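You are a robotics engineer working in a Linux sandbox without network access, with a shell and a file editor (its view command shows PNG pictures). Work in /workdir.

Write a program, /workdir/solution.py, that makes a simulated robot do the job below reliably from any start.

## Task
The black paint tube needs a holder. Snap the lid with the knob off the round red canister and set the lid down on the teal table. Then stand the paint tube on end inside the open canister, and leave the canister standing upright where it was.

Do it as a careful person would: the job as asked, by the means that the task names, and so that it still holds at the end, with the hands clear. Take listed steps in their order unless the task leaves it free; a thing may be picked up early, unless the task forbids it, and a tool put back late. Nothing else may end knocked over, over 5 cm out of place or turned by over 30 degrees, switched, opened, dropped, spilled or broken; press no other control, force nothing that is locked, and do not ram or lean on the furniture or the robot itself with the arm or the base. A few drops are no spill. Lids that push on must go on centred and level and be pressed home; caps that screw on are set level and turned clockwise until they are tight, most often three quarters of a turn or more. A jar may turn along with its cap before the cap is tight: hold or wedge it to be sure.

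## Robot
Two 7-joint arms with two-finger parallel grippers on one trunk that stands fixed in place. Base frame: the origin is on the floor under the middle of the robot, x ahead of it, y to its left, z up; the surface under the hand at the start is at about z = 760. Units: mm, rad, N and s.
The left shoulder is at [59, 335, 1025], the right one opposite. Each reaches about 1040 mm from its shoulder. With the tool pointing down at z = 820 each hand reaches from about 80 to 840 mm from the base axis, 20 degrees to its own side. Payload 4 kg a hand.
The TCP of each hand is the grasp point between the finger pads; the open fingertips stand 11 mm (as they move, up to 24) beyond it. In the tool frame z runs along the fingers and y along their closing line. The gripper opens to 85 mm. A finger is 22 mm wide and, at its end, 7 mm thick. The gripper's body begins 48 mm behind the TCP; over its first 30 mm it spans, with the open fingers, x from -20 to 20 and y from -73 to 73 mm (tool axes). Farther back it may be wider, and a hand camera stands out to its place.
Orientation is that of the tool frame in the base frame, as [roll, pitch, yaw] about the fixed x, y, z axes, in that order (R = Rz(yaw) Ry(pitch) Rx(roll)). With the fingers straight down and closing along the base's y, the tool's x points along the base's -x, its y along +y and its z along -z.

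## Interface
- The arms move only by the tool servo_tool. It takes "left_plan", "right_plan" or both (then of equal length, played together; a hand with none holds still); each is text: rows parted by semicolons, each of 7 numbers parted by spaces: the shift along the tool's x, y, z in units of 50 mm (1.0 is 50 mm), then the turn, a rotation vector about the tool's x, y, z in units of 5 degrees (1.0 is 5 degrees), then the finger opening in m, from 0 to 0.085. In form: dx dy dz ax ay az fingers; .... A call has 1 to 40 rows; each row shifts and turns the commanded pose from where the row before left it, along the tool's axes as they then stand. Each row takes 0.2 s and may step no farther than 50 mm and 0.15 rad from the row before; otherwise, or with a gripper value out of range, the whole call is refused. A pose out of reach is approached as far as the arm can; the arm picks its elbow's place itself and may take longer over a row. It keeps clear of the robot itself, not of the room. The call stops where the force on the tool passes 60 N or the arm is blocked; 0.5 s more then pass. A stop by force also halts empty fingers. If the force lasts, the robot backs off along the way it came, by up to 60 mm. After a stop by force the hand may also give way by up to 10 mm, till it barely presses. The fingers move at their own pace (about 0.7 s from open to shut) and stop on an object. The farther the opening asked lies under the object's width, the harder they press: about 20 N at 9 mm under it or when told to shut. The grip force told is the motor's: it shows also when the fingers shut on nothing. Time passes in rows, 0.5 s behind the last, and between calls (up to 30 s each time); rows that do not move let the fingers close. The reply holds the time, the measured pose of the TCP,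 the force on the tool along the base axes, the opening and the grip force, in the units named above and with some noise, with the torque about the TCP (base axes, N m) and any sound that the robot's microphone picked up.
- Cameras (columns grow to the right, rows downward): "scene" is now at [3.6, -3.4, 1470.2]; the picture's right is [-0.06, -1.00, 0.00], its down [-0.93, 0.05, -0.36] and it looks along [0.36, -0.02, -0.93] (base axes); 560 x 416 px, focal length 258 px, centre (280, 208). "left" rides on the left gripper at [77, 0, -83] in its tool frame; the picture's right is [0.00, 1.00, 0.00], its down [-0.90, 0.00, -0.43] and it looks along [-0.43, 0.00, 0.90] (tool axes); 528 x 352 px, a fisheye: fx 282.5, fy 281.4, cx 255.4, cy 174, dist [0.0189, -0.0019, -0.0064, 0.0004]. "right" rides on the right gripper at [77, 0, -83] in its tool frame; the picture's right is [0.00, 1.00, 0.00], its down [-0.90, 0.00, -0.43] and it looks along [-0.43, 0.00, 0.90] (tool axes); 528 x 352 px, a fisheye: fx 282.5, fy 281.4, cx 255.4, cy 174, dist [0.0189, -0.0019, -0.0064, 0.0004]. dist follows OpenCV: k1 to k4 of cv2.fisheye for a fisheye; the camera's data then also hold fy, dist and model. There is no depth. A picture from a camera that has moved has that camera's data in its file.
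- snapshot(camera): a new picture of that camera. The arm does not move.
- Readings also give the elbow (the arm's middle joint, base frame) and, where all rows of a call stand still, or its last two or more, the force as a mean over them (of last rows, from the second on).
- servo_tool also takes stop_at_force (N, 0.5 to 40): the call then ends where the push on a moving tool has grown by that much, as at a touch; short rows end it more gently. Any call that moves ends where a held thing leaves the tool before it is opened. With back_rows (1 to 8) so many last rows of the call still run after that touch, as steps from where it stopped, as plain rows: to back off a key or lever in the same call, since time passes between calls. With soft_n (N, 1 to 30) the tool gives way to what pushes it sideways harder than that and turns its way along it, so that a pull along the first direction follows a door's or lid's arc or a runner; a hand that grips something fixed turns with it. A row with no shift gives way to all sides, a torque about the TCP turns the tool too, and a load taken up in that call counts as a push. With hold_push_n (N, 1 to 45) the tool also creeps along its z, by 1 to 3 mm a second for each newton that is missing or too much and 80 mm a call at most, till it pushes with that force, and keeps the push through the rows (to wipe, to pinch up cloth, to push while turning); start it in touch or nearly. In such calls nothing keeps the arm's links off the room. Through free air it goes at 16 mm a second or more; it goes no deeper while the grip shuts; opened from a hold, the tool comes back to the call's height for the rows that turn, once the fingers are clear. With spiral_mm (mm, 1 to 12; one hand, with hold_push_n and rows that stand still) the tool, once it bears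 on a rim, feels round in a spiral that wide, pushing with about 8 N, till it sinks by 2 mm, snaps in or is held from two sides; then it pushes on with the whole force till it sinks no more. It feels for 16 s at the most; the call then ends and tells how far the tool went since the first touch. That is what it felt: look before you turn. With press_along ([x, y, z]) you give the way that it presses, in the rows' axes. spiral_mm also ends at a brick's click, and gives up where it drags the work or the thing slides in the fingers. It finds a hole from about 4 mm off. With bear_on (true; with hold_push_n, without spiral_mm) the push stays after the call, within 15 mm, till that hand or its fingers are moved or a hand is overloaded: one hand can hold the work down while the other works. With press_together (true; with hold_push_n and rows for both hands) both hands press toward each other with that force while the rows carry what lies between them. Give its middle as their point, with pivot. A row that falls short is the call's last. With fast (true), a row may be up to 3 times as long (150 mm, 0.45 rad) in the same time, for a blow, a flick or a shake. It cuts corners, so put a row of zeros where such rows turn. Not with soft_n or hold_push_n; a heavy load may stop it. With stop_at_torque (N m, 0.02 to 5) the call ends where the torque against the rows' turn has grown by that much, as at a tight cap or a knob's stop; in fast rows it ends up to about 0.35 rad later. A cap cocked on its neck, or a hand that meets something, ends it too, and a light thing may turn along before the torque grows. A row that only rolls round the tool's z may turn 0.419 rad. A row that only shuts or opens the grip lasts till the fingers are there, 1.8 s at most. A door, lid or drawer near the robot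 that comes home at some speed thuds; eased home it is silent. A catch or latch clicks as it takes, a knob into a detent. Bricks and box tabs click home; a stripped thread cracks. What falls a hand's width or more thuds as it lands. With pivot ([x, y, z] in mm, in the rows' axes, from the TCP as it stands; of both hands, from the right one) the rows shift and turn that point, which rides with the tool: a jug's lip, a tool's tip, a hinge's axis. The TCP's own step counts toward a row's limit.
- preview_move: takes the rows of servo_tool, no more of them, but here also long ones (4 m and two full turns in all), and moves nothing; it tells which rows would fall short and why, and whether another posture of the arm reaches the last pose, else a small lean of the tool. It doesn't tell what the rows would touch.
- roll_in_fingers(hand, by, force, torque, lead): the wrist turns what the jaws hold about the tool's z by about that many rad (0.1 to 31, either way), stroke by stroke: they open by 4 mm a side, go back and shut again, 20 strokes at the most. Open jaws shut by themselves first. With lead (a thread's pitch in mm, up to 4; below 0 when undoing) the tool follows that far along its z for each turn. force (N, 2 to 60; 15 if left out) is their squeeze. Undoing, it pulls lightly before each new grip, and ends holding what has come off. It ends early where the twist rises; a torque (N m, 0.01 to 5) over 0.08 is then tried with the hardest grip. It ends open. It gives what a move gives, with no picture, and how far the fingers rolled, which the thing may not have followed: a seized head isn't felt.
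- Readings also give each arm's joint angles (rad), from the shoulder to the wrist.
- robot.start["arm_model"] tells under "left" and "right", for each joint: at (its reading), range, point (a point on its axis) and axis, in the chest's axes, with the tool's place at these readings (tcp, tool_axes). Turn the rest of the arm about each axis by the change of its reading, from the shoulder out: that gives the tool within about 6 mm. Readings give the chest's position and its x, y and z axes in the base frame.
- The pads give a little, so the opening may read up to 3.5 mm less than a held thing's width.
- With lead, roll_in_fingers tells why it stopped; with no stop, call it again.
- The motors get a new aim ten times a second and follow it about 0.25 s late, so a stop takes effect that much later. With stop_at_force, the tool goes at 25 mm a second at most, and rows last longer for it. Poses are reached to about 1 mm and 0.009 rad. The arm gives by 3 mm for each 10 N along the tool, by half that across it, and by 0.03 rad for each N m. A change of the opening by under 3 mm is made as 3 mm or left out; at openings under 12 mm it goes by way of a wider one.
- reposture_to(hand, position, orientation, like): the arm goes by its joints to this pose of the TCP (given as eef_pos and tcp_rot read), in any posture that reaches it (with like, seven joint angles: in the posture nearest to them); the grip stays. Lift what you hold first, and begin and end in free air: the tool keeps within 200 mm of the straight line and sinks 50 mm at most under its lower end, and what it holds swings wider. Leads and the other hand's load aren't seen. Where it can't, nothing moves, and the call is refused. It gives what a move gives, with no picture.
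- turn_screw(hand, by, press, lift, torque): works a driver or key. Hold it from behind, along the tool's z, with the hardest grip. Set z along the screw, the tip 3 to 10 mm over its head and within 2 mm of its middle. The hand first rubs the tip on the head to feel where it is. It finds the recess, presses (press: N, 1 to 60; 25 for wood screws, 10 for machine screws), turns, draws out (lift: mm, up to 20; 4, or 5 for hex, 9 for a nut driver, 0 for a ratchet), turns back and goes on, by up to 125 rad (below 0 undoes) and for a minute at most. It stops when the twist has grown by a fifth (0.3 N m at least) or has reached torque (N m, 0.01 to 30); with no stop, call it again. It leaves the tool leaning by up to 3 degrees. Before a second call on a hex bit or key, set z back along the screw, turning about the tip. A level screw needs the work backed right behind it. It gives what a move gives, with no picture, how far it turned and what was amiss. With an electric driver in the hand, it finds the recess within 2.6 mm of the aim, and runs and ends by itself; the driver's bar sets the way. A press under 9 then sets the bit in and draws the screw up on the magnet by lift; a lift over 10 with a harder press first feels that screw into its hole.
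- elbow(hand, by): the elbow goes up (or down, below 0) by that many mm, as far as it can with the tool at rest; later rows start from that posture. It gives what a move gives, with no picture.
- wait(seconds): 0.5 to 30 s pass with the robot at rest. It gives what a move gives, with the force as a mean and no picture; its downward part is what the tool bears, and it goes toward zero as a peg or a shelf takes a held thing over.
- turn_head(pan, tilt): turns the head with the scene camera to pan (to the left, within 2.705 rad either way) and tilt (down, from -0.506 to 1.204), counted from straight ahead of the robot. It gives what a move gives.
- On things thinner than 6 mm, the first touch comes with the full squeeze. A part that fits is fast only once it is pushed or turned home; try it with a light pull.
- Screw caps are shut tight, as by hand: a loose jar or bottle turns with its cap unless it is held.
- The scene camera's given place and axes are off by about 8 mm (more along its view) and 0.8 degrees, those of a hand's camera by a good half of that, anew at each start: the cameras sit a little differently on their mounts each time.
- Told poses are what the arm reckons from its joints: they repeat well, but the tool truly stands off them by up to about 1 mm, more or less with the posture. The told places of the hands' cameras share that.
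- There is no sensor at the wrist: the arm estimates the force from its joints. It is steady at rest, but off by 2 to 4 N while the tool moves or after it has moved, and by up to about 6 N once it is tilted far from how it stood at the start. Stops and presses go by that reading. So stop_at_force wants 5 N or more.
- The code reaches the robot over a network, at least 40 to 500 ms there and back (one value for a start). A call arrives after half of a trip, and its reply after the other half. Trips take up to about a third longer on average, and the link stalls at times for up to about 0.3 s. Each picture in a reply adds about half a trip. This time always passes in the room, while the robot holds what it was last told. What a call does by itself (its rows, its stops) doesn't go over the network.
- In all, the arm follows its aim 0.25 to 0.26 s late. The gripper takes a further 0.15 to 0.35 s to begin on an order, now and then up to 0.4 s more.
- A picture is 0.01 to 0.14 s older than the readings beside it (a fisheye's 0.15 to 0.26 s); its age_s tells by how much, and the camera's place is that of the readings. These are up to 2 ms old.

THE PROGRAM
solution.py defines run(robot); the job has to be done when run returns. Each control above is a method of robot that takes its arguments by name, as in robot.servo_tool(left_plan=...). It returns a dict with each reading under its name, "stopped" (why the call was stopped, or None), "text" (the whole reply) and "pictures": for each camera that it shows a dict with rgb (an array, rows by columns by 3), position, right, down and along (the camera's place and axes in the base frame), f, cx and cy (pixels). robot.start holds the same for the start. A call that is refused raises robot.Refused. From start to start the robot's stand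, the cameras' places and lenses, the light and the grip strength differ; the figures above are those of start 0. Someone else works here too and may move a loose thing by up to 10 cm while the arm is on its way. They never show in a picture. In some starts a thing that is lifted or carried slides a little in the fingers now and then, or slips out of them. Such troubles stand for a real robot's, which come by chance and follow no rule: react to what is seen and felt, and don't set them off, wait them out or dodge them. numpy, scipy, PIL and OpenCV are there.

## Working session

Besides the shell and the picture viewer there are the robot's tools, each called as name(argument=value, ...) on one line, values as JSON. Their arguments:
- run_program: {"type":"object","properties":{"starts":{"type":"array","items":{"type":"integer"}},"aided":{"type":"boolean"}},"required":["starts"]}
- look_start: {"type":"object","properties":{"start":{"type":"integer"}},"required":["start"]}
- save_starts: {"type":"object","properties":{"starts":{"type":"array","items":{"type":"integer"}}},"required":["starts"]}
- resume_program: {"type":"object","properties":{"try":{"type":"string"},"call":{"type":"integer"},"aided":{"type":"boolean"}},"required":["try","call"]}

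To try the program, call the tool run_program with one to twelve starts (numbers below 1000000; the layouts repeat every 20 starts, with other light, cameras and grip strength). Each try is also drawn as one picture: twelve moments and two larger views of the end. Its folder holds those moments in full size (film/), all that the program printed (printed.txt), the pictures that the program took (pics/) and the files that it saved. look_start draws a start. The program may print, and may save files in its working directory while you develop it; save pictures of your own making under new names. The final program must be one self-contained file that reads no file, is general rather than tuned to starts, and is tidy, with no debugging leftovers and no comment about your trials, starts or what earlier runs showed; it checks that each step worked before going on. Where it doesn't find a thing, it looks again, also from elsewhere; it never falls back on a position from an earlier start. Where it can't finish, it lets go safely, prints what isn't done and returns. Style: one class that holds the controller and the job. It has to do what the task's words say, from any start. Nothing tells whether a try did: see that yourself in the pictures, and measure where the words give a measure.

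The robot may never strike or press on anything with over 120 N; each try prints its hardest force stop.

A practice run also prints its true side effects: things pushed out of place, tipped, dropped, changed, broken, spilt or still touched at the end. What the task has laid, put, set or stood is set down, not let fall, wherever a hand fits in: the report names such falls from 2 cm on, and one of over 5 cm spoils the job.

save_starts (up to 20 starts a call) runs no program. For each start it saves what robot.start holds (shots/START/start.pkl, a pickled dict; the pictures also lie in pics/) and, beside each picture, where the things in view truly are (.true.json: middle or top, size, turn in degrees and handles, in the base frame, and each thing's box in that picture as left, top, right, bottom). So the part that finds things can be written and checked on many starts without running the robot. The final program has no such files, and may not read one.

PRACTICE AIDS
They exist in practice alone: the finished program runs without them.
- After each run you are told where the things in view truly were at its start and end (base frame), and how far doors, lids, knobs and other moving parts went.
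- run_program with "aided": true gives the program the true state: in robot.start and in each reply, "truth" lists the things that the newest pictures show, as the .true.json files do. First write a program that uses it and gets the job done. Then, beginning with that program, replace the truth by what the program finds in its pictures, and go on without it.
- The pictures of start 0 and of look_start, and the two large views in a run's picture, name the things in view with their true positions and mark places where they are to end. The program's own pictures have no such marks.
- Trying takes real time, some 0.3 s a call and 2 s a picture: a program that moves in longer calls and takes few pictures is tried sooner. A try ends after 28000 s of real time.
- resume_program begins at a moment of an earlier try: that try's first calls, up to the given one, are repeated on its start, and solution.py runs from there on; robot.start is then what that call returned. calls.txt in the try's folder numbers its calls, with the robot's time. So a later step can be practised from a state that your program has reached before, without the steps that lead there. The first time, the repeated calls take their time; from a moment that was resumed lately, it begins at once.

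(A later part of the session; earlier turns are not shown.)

run_program(starts=[134,135,136,137,138,139,140,141,142,143,144,145])

```text
start 134: the program ran to its end; ended at 100 s after 57 calls; force stops 0; side effects: none; picture: runs/086_start134/film.png
truly, at the start (base frame, mm): canister middle [320.0, 110.0, 800.0], turned 90.0 degrees; paint tube middle [279.0, -140.0, 775.0], turned 160.0 degrees; lid middle [320.0, 110.0, 848.0], turned 90.0 degrees; box lid middle [520.0, 350.0, 857.0], turned 102.0 degrees; stapler arm middle [319.0, 331.0, 801.0], turned to -0.0 degrees (shut 0.0, open 9.0); craft kit in cellophane middle [485.0, -81.0, 765.0], turned 66.0 degrees; craft kit in cellophane middle [504.0, -208.0, 768.0], turned 68.0 degrees; gift box middle [520.0, 350.0, 808.0], turned 102.0 degrees; stapler middle [320.0, 330.0, 776.0], turned 110.0 degrees; craft kit in cellophane middle [641.0, -127.0, 771.0], turned 66.0 degrees; craft kit in cellophane middle [627.0, -270.0, 773.0], turned 75.0 degrees; paper gift bag middle [508.0, -506.0, 874.0]; paper gift bag middle [412.0, -514.0, 874.0]; paper gift bag middle [587.0, -508.0, 874.0]
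truly, at the end (base frame, mm): canister middle [320.0, 108.0, 800.0], turned 90.0 degrees; paint tube middle [318.0, 110.0, 833.0], turned -118.0 degrees; oval tin top [320.0, 108.0, 764.0], turned 90.0 degrees; stapler arm middle [319.0, 331.0, 801.0], turned to -0.0 degrees (shut 0.0, open 9.0); lid middle [497.0, 155.0, 782.0], turned 90.0 degrees; stapler middle [320.0, 330.0, 776.0], turned 110.0 degrees; box lid middle [520.0, 350.0, 857.0], turned 102.0 degrees; gift box middle [520.0, 350.0, 808.0], turned 102.0 degrees; paper gift bag middle [412.0, -514.0, 874.0]; paper gift bag middle [508.0, -506.0, 874.0]; paper gift bag middle [434.0, -647.0, 874.0]; paper gift bag middle [587.0, -508.0, 874.0]; craft kit in cellophane middle [485.0, -81.0, 765.0], turned 66.0 degrees; paper gift bag middle [508.0, -639.0, 874.0]; disc sander plug middle [382.0, 600.0, 845.0], turned 90.0 degrees; paper gift bag middle [583.0, -643.0, 874.0]
truly, parts that move: stapler arm turns from 0 (shut) to 9 (open) degrees: -0 at the start, -0 to -0 on the way, -0 at the end
Done: the lid lies on the table and the paint tube stands in the canister.

start 135: the program ran to its end; ended at 81 s after 57 calls; force stops 0; side effects: none; picture: runs/086_start135/film.png
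truly, at the start (base frame, mm): canister middle [370.0, 110.0, 800.0], turned 90.0 degrees; paint tube middle [329.0, -140.0, 775.0], turned 160.0 degrees; box lid middle [570.0, 350.0, 857.0], turned 102.0 degrees; stapler arm middle [370.0, 331.0, 801.0], turned to -0.0 degrees (shut 0.0, open 9.0); lid middle [370.0, 110.0, 848.0], turned 90.0 degrees; gift box middle [570.0, 350.0, 808.0], turned 102.0 degrees; stapler middle [370.0, 330.0, 776.0], turned 110.0 degrees; craft kit in cellophane middle [535.0, -81.0, 765.0], turned 66.0 degrees; craft kit in cellophane middle [554.0, -208.0, 768.0], turned 68.0 degrees; disc sander plug middle [432.0, 600.0, 845.0], turned 90.0 degrees; disc sander cord middle [593.0, 572.0, 768.0]
truly, at the end (base frame, mm): canister middle [370.0, 109.0, 800.0], turned 90.0 degrees; paint tube middle [366.0, 109.0, 833.0], turned -116.0 degrees; oval tin top [370.0, 109.0, 764.0], turned 90.0 degrees; stapler arm middle [370.0, 331.0, 801.0], turned to -0.0 degrees (shut 0.0, open 9.0); lid middle [545.0, 160.0, 782.0], turned 90.0 degrees; stapler middle [370.0, 330.0, 776.0], turned 110.0 degrees; box lid middle [570.0, 350.0, 857.0], turned 102.0 degrees; gift box middle [570.0, 350.0, 808.0], turned 102.0 degrees; paper gift bag middle [461.0, -514.0, 874.0]; paper gift bag middle [558.0, -507.0, 874.0]; paper gift bag middle [484.0, -648.0, 874.0]; craft kit in cellophane middle [535.0, -81.0, 765.0], turned 66.0 degrees; paper gift bag middle [558.0, -640.0, 874.0]; paper gift bag middle [637.0, -509.0, 874.0]
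truly, parts that move: stapler arm turns from 0 (shut) to 9 (open) degrees: -0 at the start, -0 to -0 on the way, -0 at the end
Done: the lid lies on the table and the paint tube stands in the canister.

start 136: the program ran to its end; ended at 81 s after 57 calls; force stops 0; side effects: none; picture: runs/086_start136/film.png
truly, at the start (base frame, mm): canister middle [320.0, 110.0, 800.0], turned 90.0 degrees; paint tube middle [279.0, -140.0, 775.0], turned 160.0 degrees; craft kit in cellophane middle [485.0, -81.0, 765.0], turned 66.0 degrees; lid middle [320.0, 110.0, 848.0], turned 90.0 degrees; box lid middle [520.0, 350.0, 857.0], turned 102.0 degrees; craft kit in cellophane middle [504.0, -208.0, 768.0], turned 68.0 degrees; stapler arm middle [320.0, 331.0, 801.0], turned to -0.0 degrees (shut 0.0, open 9.0); gift box middle [520.0, 350.0, 808.0], turned 102.0 degrees; stapler middle [320.0, 330.0, 776.0], turned 110.0 degrees; craft kit in cellophane middle [641.0, -127.0, 771.0], turned 66.0 degrees; craft kit in cellophane middle [627.0, -270.0, 773.0], turned 75.0 degrees; paper gift bag middle [508.0, -507.0, 874.0]
truly, at the end (base frame, mm): canister middle [320.0, 109.0, 800.0], turned 90.0 degrees; paint tube middle [318.0, 110.0, 833.0], turned -118.0 degrees; oval tin top [320.0, 109.0, 764.0], turned 90.0 degrees; stapler arm middle [320.0, 331.0, 801.0], turned to -0.0 degrees (shut 0.0, open 9.0); lid middle [492.0, 160.0, 782.0], turned 90.0 degrees; stapler middle [320.0, 330.0, 776.0], turned 110.0 degrees; box lid middle [520.0, 350.0, 857.0], turned 102.0 degrees; gift box middle [520.0, 350.0, 808.0], turned 102.0 degrees; paper gift bag middle [411.0, -514.0, 874.0]; paper gift bag middle [508.0, -507.0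, 874.0]; paper gift bag middle [434.0, -648.0, 874.0]; paper gift bag middle [587.0, -509.0, 874.0]; craft kit in cellophane middle [485.0, -81.0, 765.0], turned 66.0 degrees; paper gift bag middle [508.0, -640.0, 874.0]; paper gift bag middle [583.0, -643.0, 874.0]; paper gift bag middle [657.0, -502.0, 874.0]
truly, parts that move: stapler arm turns from 0 (shut) to 9 (open) degrees: -0 at the start, -0 to -0 on the way, -0 at the end
Done: the lid lies on the table and the paint tube stands in the canister.

start 137: the program ran to its end; ended at 89 s after 57 calls; force stops 0; side effects: none; picture: runs/086_start137/film.png
truly, at the start (base frame, mm): canister middle [320.0, 110.0, 800.0], turned 90.0 degrees; paint tube middle [279.0, -140.0, 775.0], turned 160.0 degrees; box lid middle [520.0, 350.0, 857.0], turned 102.0 degrees; gift box middle [520.0, 350.0, 808.0], turned 102.0 degrees; stapler arm middle [319.0, 331.0, 801.0], turned to -0.0 degrees (shut 0.0, open 9.0); lid middle [320.0, 110.0, 848.0], turned 90.0 degrees; stapler middle [320.0, 330.0, 776.0], turned 110.0 degrees; craft kit in cellophane middle [485.0, -81.0, 765.0], turned 66.0 degrees; craft kit in cellophane middle [504.0, -208.0, 768.0], turned 68.0 degrees; disc sander plug middle [382.0, 600.0, 845.0], turned 90.0 degrees; craft kit in cellophane middle [641.0, -127.0, 771.0], turned 66.0 degrees; disc sander cord middle [543.0, 572.0, 768.0]; craft kit in cellophane middle [627.0, -270.0, 773.0], turned 75.0 degrees; paper gift bag middle [508.0, -506.0, 874.0]; paper gift bag middle [412.0, -514.0, 874.0]; paper gift bag middle [587.0, -508.0, 874.0]
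truly, at the end (base frame, mm): canister middle [320.0, 110.0, 800.0], turned 90.0 degrees; paint tube middle [317.0, 113.0, 833.0], turned -124.0 degrees; oval tin top [320.0, 110.0, 764.0], turned 90.0 degrees; stapler arm middle [319.0, 331.0, 801.0], turned to -0.0 degrees (shut 0.0, open 9.0); lid middle [492.0, 160.0, 782.0], turned 90.0 degrees; stapler middle [320.0, 330.0, 776.0], turned 110.0 degrees; box lid middle [520.0, 350.0, 857.0], turned 102.0 degrees; gift box middle [520.0, 350.0, 808.0], turned 102.0 degrees; paper gift bag middle [412.0, -514.0, 874.0]; paper gift bag middle [508.0, -506.0, 874.0]; paper gift bag middle [434.0, -647.0, 874.0]; paper gift bag middle [587.0, -508.0, 874.0]; paper gift bag middle [508.0, -639.0, 874.0]; craft kit in cellophane middle [485.0, -81.0, 765.0], turned 66.0 degrees; disc sander plug middle [382.0, 600.0, 845.0], turned 90.0 degrees; paper gift bag middle [583.0, -643.0, 874.0]
truly, parts that move: stapler arm turns from 0 (shut) to 9 (open) degrees: -0 at the start, -0 to -0 on the way, -0 at the end
Done: the lid lies on the table and the paint tube stands in the canister.

start 138: the program ran to its end; ended at 99 s after 57 calls; force stops 0; side effects: none; picture: runs/086_start138/film.png
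truly, at the start (base frame, mm): canister middle [320.0, 110.0, 800.0], turned 90.0 degrees; paint tube middle [279.0, -140.0, 775.0], turned 160.0 degrees; oval tin top [320.0, 110.0, 764.0], turned 90.0 degrees; box lid middle [520.0, 350.0, 857.0], turned 102.0 degrees; craft kit in cellophane middle [485.0, -81.0, 765.0], turned 66.0 degrees; gift box middle [520.0, 350.0, 808.0], turned 102.0 degrees; craft kit in cellophane middle [504.0, -208.0, 768.0], turned 68.0 degrees; craft kit in cellophane middle [641.0, -127.0, 771.0], turned 66.0 degrees; stapler arm middle [319.0, 331.0, 801.0], turned to -0.0 degrees (shut 0.0, open 9.0); craft kit in cellophane middle [627.0, -270.0, 773.0], turned 75.0 degrees; disc sander plug middle [382.0, 600.0, 845.0], turned 90.0 degrees; stapler middle [320.0, 330.0, 776.0], turned 110.0 degrees; disc sander cord middle [543.0, 572.0, 768.0]; lid middle [320.0, 110.0, 848.0], turned 90.0 degrees; paper gift bag middle [508.0, -506.0, 874.0]; paper gift bag middle [587.0, -508.0, 874.0]
truly, at the end (base frame, mm): canister middle [320.0, 109.0, 800.0], turned 90.0 degrees; paint tube middle [320.0, 112.0, 833.0], turned -119.0 degrees; oval tin top [320.0, 109.0, 764.0], turned 90.0 degrees; stapler arm middle [319.0, 331.0, 801.0], turned to -0.0 degrees (shut 0.0, open 9.0); lid middle [491.0, 159.0, 782.0], turned 90.0 degrees; stapler middle [320.0, 330.0, 776.0], turned 110.0 degrees; box lid middle [520.0, 350.0, 857.0], turned 102.0 degrees; gift box middle [520.0, 350.0, 808.0], turned 102.0 degrees; paper gift bag middle [412.0, -514.0, 874.0]; paper gift bag middle [508.0, -506.0, 874.0]; paper gift bag middle [434.0, -647.0, 874.0]; paper gift bag middle [587.0, -508.0, 874.0]; paper gift bag middle [508.0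, -639.0, 874.0]; craft kit in cellophane middle [485.0, -81.0, 765.0], turned 66.0 degrees; disc sander plug middle [382.0, 600.0, 845.0], turned 90.0 degrees; paper gift bag middle [583.0, -643.0, 874.0]
truly, parts that move: stapler arm turns from 0 (shut) to 9 (open) degrees: -0 at the start, -0 to -0 on the way, -0 at the end
Done: the lid lies on the table and the paint tube stands in the canister.

start 139: the program ran to its end; ended at 163 s after 87 calls; force stops 0; side effects: none; picture: runs/086_start139/film.png
truly, at the start (base frame, mm): canister middle [320.0, 110.0, 800.0], turned 90.0 degrees; paint tube middle [279.0, -140.0, 775.0], turned 160.0 degrees; box lid middle [520.0, 350.0, 857.0], turned 102.0 degrees; gift box middle [520.0, 350.0, 808.0], turned 102.0 degrees; craft kit in cellophane middle [485.0, -81.0, 765.0], turned 66.0 degrees; stapler arm middle [320.0, 331.0, 801.0], turned to -0.0 degrees (shut 0.0, open 9.0); lid middle [320.0, 110.0, 848.0], turned 90.0 degrees; craft kit in cellophane middle [504.0, -208.0, 768.0], turned 68.0 degrees; stapler middle [320.0, 330.0, 776.0], turned 110.0 degrees; craft kit in cellophane middle [641.0, -127.0, 771.0], turned 66.0 degrees; disc sander plug middle [382.0, 600.0, 845.0], turned 90.0 degrees; craft kit in cellophane middle [627.0, -270.0, 773.0], turned 75.0 degrees; disc sander cord middle [543.0, 572.0, 768.0]; paper gift bag middle [508.0, -507.0, 874.0]
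truly, at the end (base frame, mm): canister middle [320.0, 109.0, 800.0], turned 90.0 degrees; paint tube middle [318.0, 111.0, 833.0], turned -122.0 degrees; oval tin top [320.0, 109.0, 764.0], turned 90.0 degrees; lid middle [422.0, 173.0, 782.0], turned -84.0 degrees; stapler arm middle [320.0, 331.0, 801.0], turned to -0.0 degrees (shut 0.0, open 9.0); stapler middle [320.0, 330.0, 776.0], turned 110.0 degrees; box lid middle [520.0, 350.0, 857.0], turned 102.0 degrees; gift box middle [520.0, 350.0, 808.0], turned 102.0 degrees; paper gift bag middle [411.0, -514.0, 874.0]; paper gift bag middle [508.0, -507.0, 874.0]; paper gift bag middle [434.0, -648.0, 874.0]; paper gift bag middle [587.0, -509.0, 874.0]; paper gift bag middle [508.0, -640.0, 874.0]; craft kit in cellophane middle [485.0, -81.0, 765.0], turned 66.0 degrees; disc sander plug middle [382.0, 600.0, 845.0], turned 90.0 degrees; paper gift bag middle [583.0, -643.0, 874.0]
truly, parts that move: stapler arm turns from 0 (shut) to 9 (open) degrees: -0 at the start, -0 to -0 on the way, -0 at the end
Setback: what the hand held has slipped out
Done: the lid lies on the table and the paint tube stands in the canister.

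start 140: the program ran to its end; ended at 98 s after 57 calls; force stops 0; side effects: none; picture: runs/086_start140/film.png
truly, at the start (base frame, mm): canister middle [370.0, 60.0, 800.0], turned 90.0 degrees; paint tube middle [329.0, -190.0, 775.0], turned 160.0 degrees; oval tin top [370.0, 60.0, 764.0], turned 90.0 degrees; craft kit in cellophane middle [535.0, -131.0, 765.0], turned 66.0 degrees; craft kit in cellophane middle [554.0, -258.0, 768.0], turned 68.0 degrees; lid middle [370.0, 60.0, 848.0], turned 90.0 degrees; box lid middle [570.0, 300.0, 857.0], turned 102.0 degrees; stapler arm middle [369.0, 281.0, 801.0], turned to -0.0 degrees (shut 0.0, open 9.0); craft kit in cellophane middle [691.0, -177.0, 771.0], turned 66.0 degrees; craft kit in cellophane middle [677.0, -320.0, 773.0], turned 75.0 degrees; gift box middle [570.0, 300.0, 808.0], turned 102.0 degrees; stapler middle [370.0, 280.0, 776.0], turned 110.0 degrees; paper gift bag middle [558.0, -556.0, 874.0]; paper gift bag middle [462.0, -564.0, 874.0]; paper gift bag middle [637.0, -558.0, 874.0]; paper gift bag middle [707.0, -552.0, 874.0]
truly, at the end (base frame, mm): canister middle [370.0, 59.0, 800.0], turned 90.0 degrees; paint tube middle [369.0, 61.0, 833.0], turned -120.0 degrees; oval tin top [370.0, 59.0, 764.0], turned 90.0 degrees; stapler arm middle [369.0, 281.0, 801.0], turned to -0.0 degrees (shut 0.0, open 9.0); lid middle [545.0, 108.0, 782.0], turned 90.0 degrees; stapler middle [370.0, 280.0, 776.0], turned 110.0 degrees; box lid middle [570.0, 300.0, 857.0], turned 102.0 degrees; gift box middle [570.0, 300.0, 808.0], turned 102.0 degrees; paper gift bag middle [462.0, -564.0, 874.0]; paper gift bag middle [558.0, -556.0, 874.0]; craft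 kit in cellophane middle [535.0, -131.0, 765.0], turned 66.0 degrees; paper gift bag middle [484.0, -697.0, 874.0]; paper gift bag middle [637.0, -558.0, 874.0]; paper gift bag middle [558.0, -689.0, 874.0]
truly, parts that move: stapler arm turns from 0 (shut) to 9 (open) degrees: -0 at the start, -0 to -0 on the way, -0 at the end
Done: the lid lies on the table and the paint tube stands in the canister.

start 141: the program ran to its end; ended at 90 s after 57 calls; force stops 0; side effects: none; picture: runs/086_start141/film.png
truly, at the start (base frame, mm): canister middle [420.0, 110.0, 800.0], turned 90.0 degrees; paint tube middle [379.0, -140.0, 775.0], turned 160.0 degrees; box lid middle [620.0, 350.0, 857.0], turned 102.0 degrees; lid middle [420.0, 110.0, 848.0], turned 90.0 degrees; stapler arm middle [420.0, 331.0, 801.0], turned to -0.0 degrees (shut 0.0, open 9.0); stapler middle [420.0, 330.0, 776.0], turned 110.0 degrees; gift box middle [620.0, 350.0, 808.0], turned 102.0 degrees; craft kit in cellophane middle [585.0, -81.0, 765.0], turned 66.0 degrees; craft kit in cellophane middle [604.0, -208.0, 768.0], turned 68.0 degrees; disc sander plug middle [482.0, 600.0, 845.0], turned 90.0 degrees; paper gift bag middle [511.0, -514.0, 874.0]; craft kit in cellophane middle [741.0, -127.0, 771.0], turned 66.0 degrees
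truly, at the end (base frame, mm): canister middle [420.0, 109.0, 800.0], turned 90.0 degrees; paint tube middle [418.0, 112.0, 833.0], turned -119.0 degrees; oval tin top [420.0, 109.0, 764.0], turned 90.0 degrees; stapler arm middle [420.0, 331.0, 801.0], turned to -0.0 degrees (shut 0.0, open 9.0); lid middle [597.0, 160.0, 782.0], turned 90.0 degrees; stapler middle [420.0, 330.0, 776.0], turned 110.0 degrees; box lid middle [620.0, 350.0, 857.0], turned 102.0 degrees; gift box middle [620.0, 350.0, 808.0], turned 102.0 degrees; paper gift bag middle [511.0, -514.0, 874.0]; craft kit in cellophane middle [585.0, -81.0, 765.0], turned 66.0 degrees; paper gift bag middle [608.0, -507.0, 874.0]; paper gift bag middle [534.0, -648.0, 874.0]; paper gift bag middle [608.0, -640.0, 874.0]
truly, parts that move: stapler arm turns from 0 (shut) to 9 (open) degrees: -0 at the start, -0 to -0 on the way, -0 at the end
Done: the lid lies on the table and the paint tube stands in the canister.

start 142: the program ran to its end; ended at 102 s after 57 calls; force stops 0; side effects: none; picture: runs/086_start142/film.png
truly, at the start (base frame, mm): canister middle [370.0, 110.0, 800.0], turned 90.0 degrees; paint tube middle [329.0, -140.0, 775.0], turned 160.0 degrees; lid middle [370.0, 110.0, 848.0], turned 90.0 degrees; craft kit in cellophane middle [535.0, -81.0, 765.0], turned 66.0 degrees; stapler arm middle [370.0, 331.0, 801.0], turned to -0.0 degrees (shut 0.0, open 9.0); box lid middle [570.0, 350.0, 857.0], turned 102.0 degrees; craft kit in cellophane middle [554.0, -208.0, 768.0], turned 68.0 degrees; stapler middle [370.0, 330.0, 776.0], turned 110.0 degrees; gift box middle [570.0, 350.0, 808.0], turned 102.0 degrees; craft kit in cellophane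 middle [691.0, -127.0, 771.0], turned 66.0 degrees
truly, at the end (base frame, mm): canister middle [370.0, 109.0, 800.0], turned 90.0 degrees; paint tube middle [369.0, 110.0, 833.0], turned -123.0 degrees; oval tin top [370.0, 109.0, 764.0], turned 90.0 degrees; stapler arm middle [370.0, 331.0, 801.0], turned to -0.0 degrees (shut 0.0, open 9.0); lid middle [543.0, 158.0, 782.0], turned 90.0 degrees; stapler middle [370.0, 330.0, 776.0], turned 110.0 degrees; box lid middle [570.0, 350.0, 857.0], turned 102.0 degrees; gift box middle [570.0, 350.0, 808.0], turned 102.0 degrees; paper gift bag middle [461.0, -514.0, 874.0]; paper gift bag middle [558.0, -507.0, 874.0]; paper gift bag middle [484.0, -648.0, 874.0]; craft kit in cellophane middle [535.0, -81.0, 765.0], turned 66.0 degrees; paper gift bag middle [558.0, -640.0, 874.0]; paper gift bag middle [637.0, -509.0, 874.0]
truly, parts that move: stapler arm turns from 0 (shut) to 9 (open) degrees: -0 at the start, -0 to -0 on the way, -0 at the end
Done: the lid lies on the table and the paint tube stands in the canister.

start 143: the program ran to its end; ended at 108 s after 57 calls; force stops 0; side effects: none; picture: runs/086_start143/film.png
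truly, at the start (base frame, mm): canister middle [320.0, 110.0, 800.0], turned 90.0 degrees; paint tube middle [279.0, -140.0, 775.0], turned 160.0 degrees; oval tin top [320.0, 110.0, 764.0], turned 90.0 degrees; box lid middle [520.0, 350.0, 857.0], turned 102.0 degrees; gift box middle [520.0, 350.0, 808.0], turned 102.0 degrees; stapler arm middle [320.0, 331.0, 801.0], turned to -0.0 degrees (shut 0.0, open 9.0); disc sander plug middle [382.0, 600.0, 845.0], turned 90.0 degrees; stapler middle [320.0, 330.0, 776.0], turned 110.0 degrees; craft kit in cellophane middle [485.0, -81.0, 765.0], turned 66.0 degrees; disc sander cord middle [543.0, 572.0, 768.0]; craft kit in cellophane middle [504.0, -208.0, 768.0], turned 68.0 degrees; lid middle [320.0, 110.0, 848.0], turned 90.0 degrees; craft kit in cellophane middle [641.0, -127.0, 771.0], turned 66.0 degrees; craft kit in cellophane middle [627.0, -270.0, 773.0], turned 75.0 degrees; paper gift bag middle [508.0, -507.0, 874.0]
truly, at the end (base frame, mm): canister middle [320.0, 109.0, 800.0], turned 91.0 degrees; paint tube middle [318.0, 109.0, 833.0], turned -119.0 degrees; oval tin top [320.0, 109.0, 764.0], turned 91.0 degrees; stapler arm middle [320.0, 331.0, 801.0], turned to -0.0 degrees (shut 0.0, open 9.0); lid middle [497.0, 161.0, 782.0], turned 91.0 degrees; stapler middle [320.0, 330.0, 776.0], turned 110.0 degrees; box lid middle [520.0, 350.0, 857.0], turned 102.0 degrees; gift box middle [520.0, 350.0, 808.0], turned 102.0 degrees; paper gift bag middle [411.0, -514.0, 874.0]; paper gift bag middle [508.0, -507.0, 874.0]; paper gift bag middle [434.0, -648.0, 874.0]; paper gift bag middle [587.0, -509.0, 874.0]; craft kit in cellophane middle [485.0, -81.0, 765.0], turned 66.0 degrees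; paper gift bag middle [508.0, -640.0, 874.0]; disc sander plug middle [382.0, 600.0, 845.0], turned 90.0 degrees; paper gift bag middle [583.0, -643.0, 874.0]
truly, parts that move: stapler arm turns from 0 (shut) to 9 (open) degrees: -0 at the start, -0 to -0 on the way, -0 at the end
Done: the lid lies on the table and the paint tube stands in the canister.

start 144: the program ran to its end; ended at 93 s after 57 calls; force stops 0; side effects: none; picture: runs/086_start144/film.png
truly, at the start (base frame, mm): canister middle [370.0, 60.0, 800.0], turned 90.0 degrees; paint tube middle [329.0, -190.0, 775.0], turned 160.0 degrees; oval tin top [370.0, 60.0, 764.0], turned 90.0 degrees; lid middle [370.0, 60.0, 848.0], turned 90.0 degrees; craft kit in cellophane middle [554.0, -258.0, 768.0], turned 68.0 degrees; craft kit in cellophane middle [535.0, -131.0, 765.0], turned 66.0 degrees; box lid middle [570.0, 300.0, 857.0], turned 102.0 degrees; stapler arm middle [369.0, 281.0, 801.0], turned to -0.0 degrees (shut 0.0, open 9.0); stapler middle [370.0, 280.0, 776.0], turned 110.0 degrees; paper gift bag middle [558.0, -556.0, 874.0]; gift box middle [570.0, 300.0, 808.0], turned 102.0 degrees; paper gift bag middle [462.0, -564.0, 874.0]; craft kit in cellophane middle [677.0, -320.0, 773.0], turned 75.0 degrees; craft kit in cellophane middle [691.0, -177.0, 771.0], turned 66.0 degrees; paper gift bag middle [637.0, -558.0, 874.0]; paper gift bag middle [707.0, -552.0, 874.0]
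truly, at the end (base frame, mm): canister middle [370.0, 59.0, 800.0], turned 90.0 degrees; paint tube middle [369.0, 60.0, 833.0], turned -119.0 degrees; oval tin top [370.0, 59.0, 764.0], turned 90.0 degrees; stapler arm middle [369.0, 281.0, 801.0], turned to -0.0 degrees (shut 0.0, open 9.0); lid middle [541.0, 108.0, 782.0], turned 90.0 degrees; stapler middle [370.0, 280.0, 776.0], turned 110.0 degrees; box lid middle [570.0, 300.0, 857.0], turned 102.0 degrees; gift box middle [570.0, 300.0, 808.0], turned 102.0 degrees; paper gift bag middle [462.0, -564.0, 874.0]; paper gift bag middle [558.0, -556.0, 874.0]; craft kit in cellophane middle [535.0, -131.0, 765.0], turned 66.0 degrees; paper gift bag middle [484.0, -697.0, 874.0]; disc sander plug middle [432.0, 550.0, 845.0], turned 90.0 degrees; paper gift bag middle [637.0, -558.0, 874.0]; paper gift bag middle [558.0, -689.0, 874.0]
truly, parts that move: stapler arm turns from 0 (shut) to 9 (open) degrees: -0 at the start, -0 to -0 on the way, -0 at the end
Done: the lid lies on the table and the paint tube stands in the canister.

start 145: the program ran to its end; ended at 86 s after 57 calls; force stops 0; side effects: none; picture: runs/086_start145/film.png
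truly, at the start (base frame, mm): canister middle [420.0, 110.0, 800.0], turned 90.0 degrees; paint tube middle [379.0, -140.0, 775.0], turned 160.0 degrees; stapler arm middle [420.0, 331.0, 801.0], turned to -0.0 degrees (shut 0.0, open 9.0); box lid middle [620.0, 350.0, 857.0], turned 102.0 degrees; lid middle [420.0, 110.0, 848.0], turned 90.0 degrees; stapler middle [420.0, 330.0, 776.0], turned 110.0 degrees; gift box middle [620.0, 350.0, 808.0], turned 102.0 degrees; craft kit in cellophane middle [585.0, -81.0, 765.0], turned 66.0 degrees; craft kit in cellophane middle [604.0, -208.0, 768.0], turned 68.0 degrees; disc sander plug middle [482.0, 600.0, 845.0], turned 90.0 degrees; paper gift bag middle [511.0, -514.0, 874.0]; paper gift bag middle [608.0, -507.0, 874.0]
truly, at the end (base frame, mm): canister middle [420.0, 110.0, 800.0], turned 90.0 degrees; paint tube middle [416.0, 112.0, 833.0], turned -119.0 degrees; oval tin top [420.0, 110.0, 764.0], turned 90.0 degrees; stapler arm middle [420.0, 331.0, 801.0], turned to -0.0 degrees (shut 0.0, open 9.0); lid middle [593.0, 164.0, 782.0], turned 90.0 degrees; stapler middle [420.0, 330.0, 776.0], turned 110.0 degrees; box lid middle [620.0, 350.0, 857.0], turned 102.0 degrees; gift box middle [620.0, 350.0, 808.0], turned 102.0 degrees; paper gift bag middle [511.0, -514.0, 874.0]; craft kit in cellophane middle [585.0, -81.0, 765.0], turned 66.0 degrees; paper gift bag middle [608.0, -507.0, 874.0]; paper gift bag middle [534.0, -648.0, 874.0]; disc sander plug middle [482.0, 600.0, 845.0], turned 90.0 degrees; paper gift bag middle [608.0, -640.0, 874.0]
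truly, parts that move: stapler arm turns from 0 (shut) to 9 (open) degrees: -0 at the start, -0 to -0 on the way, -0 at the end
Done: the lid lies on the table and the paint tube stands in the canister.
```

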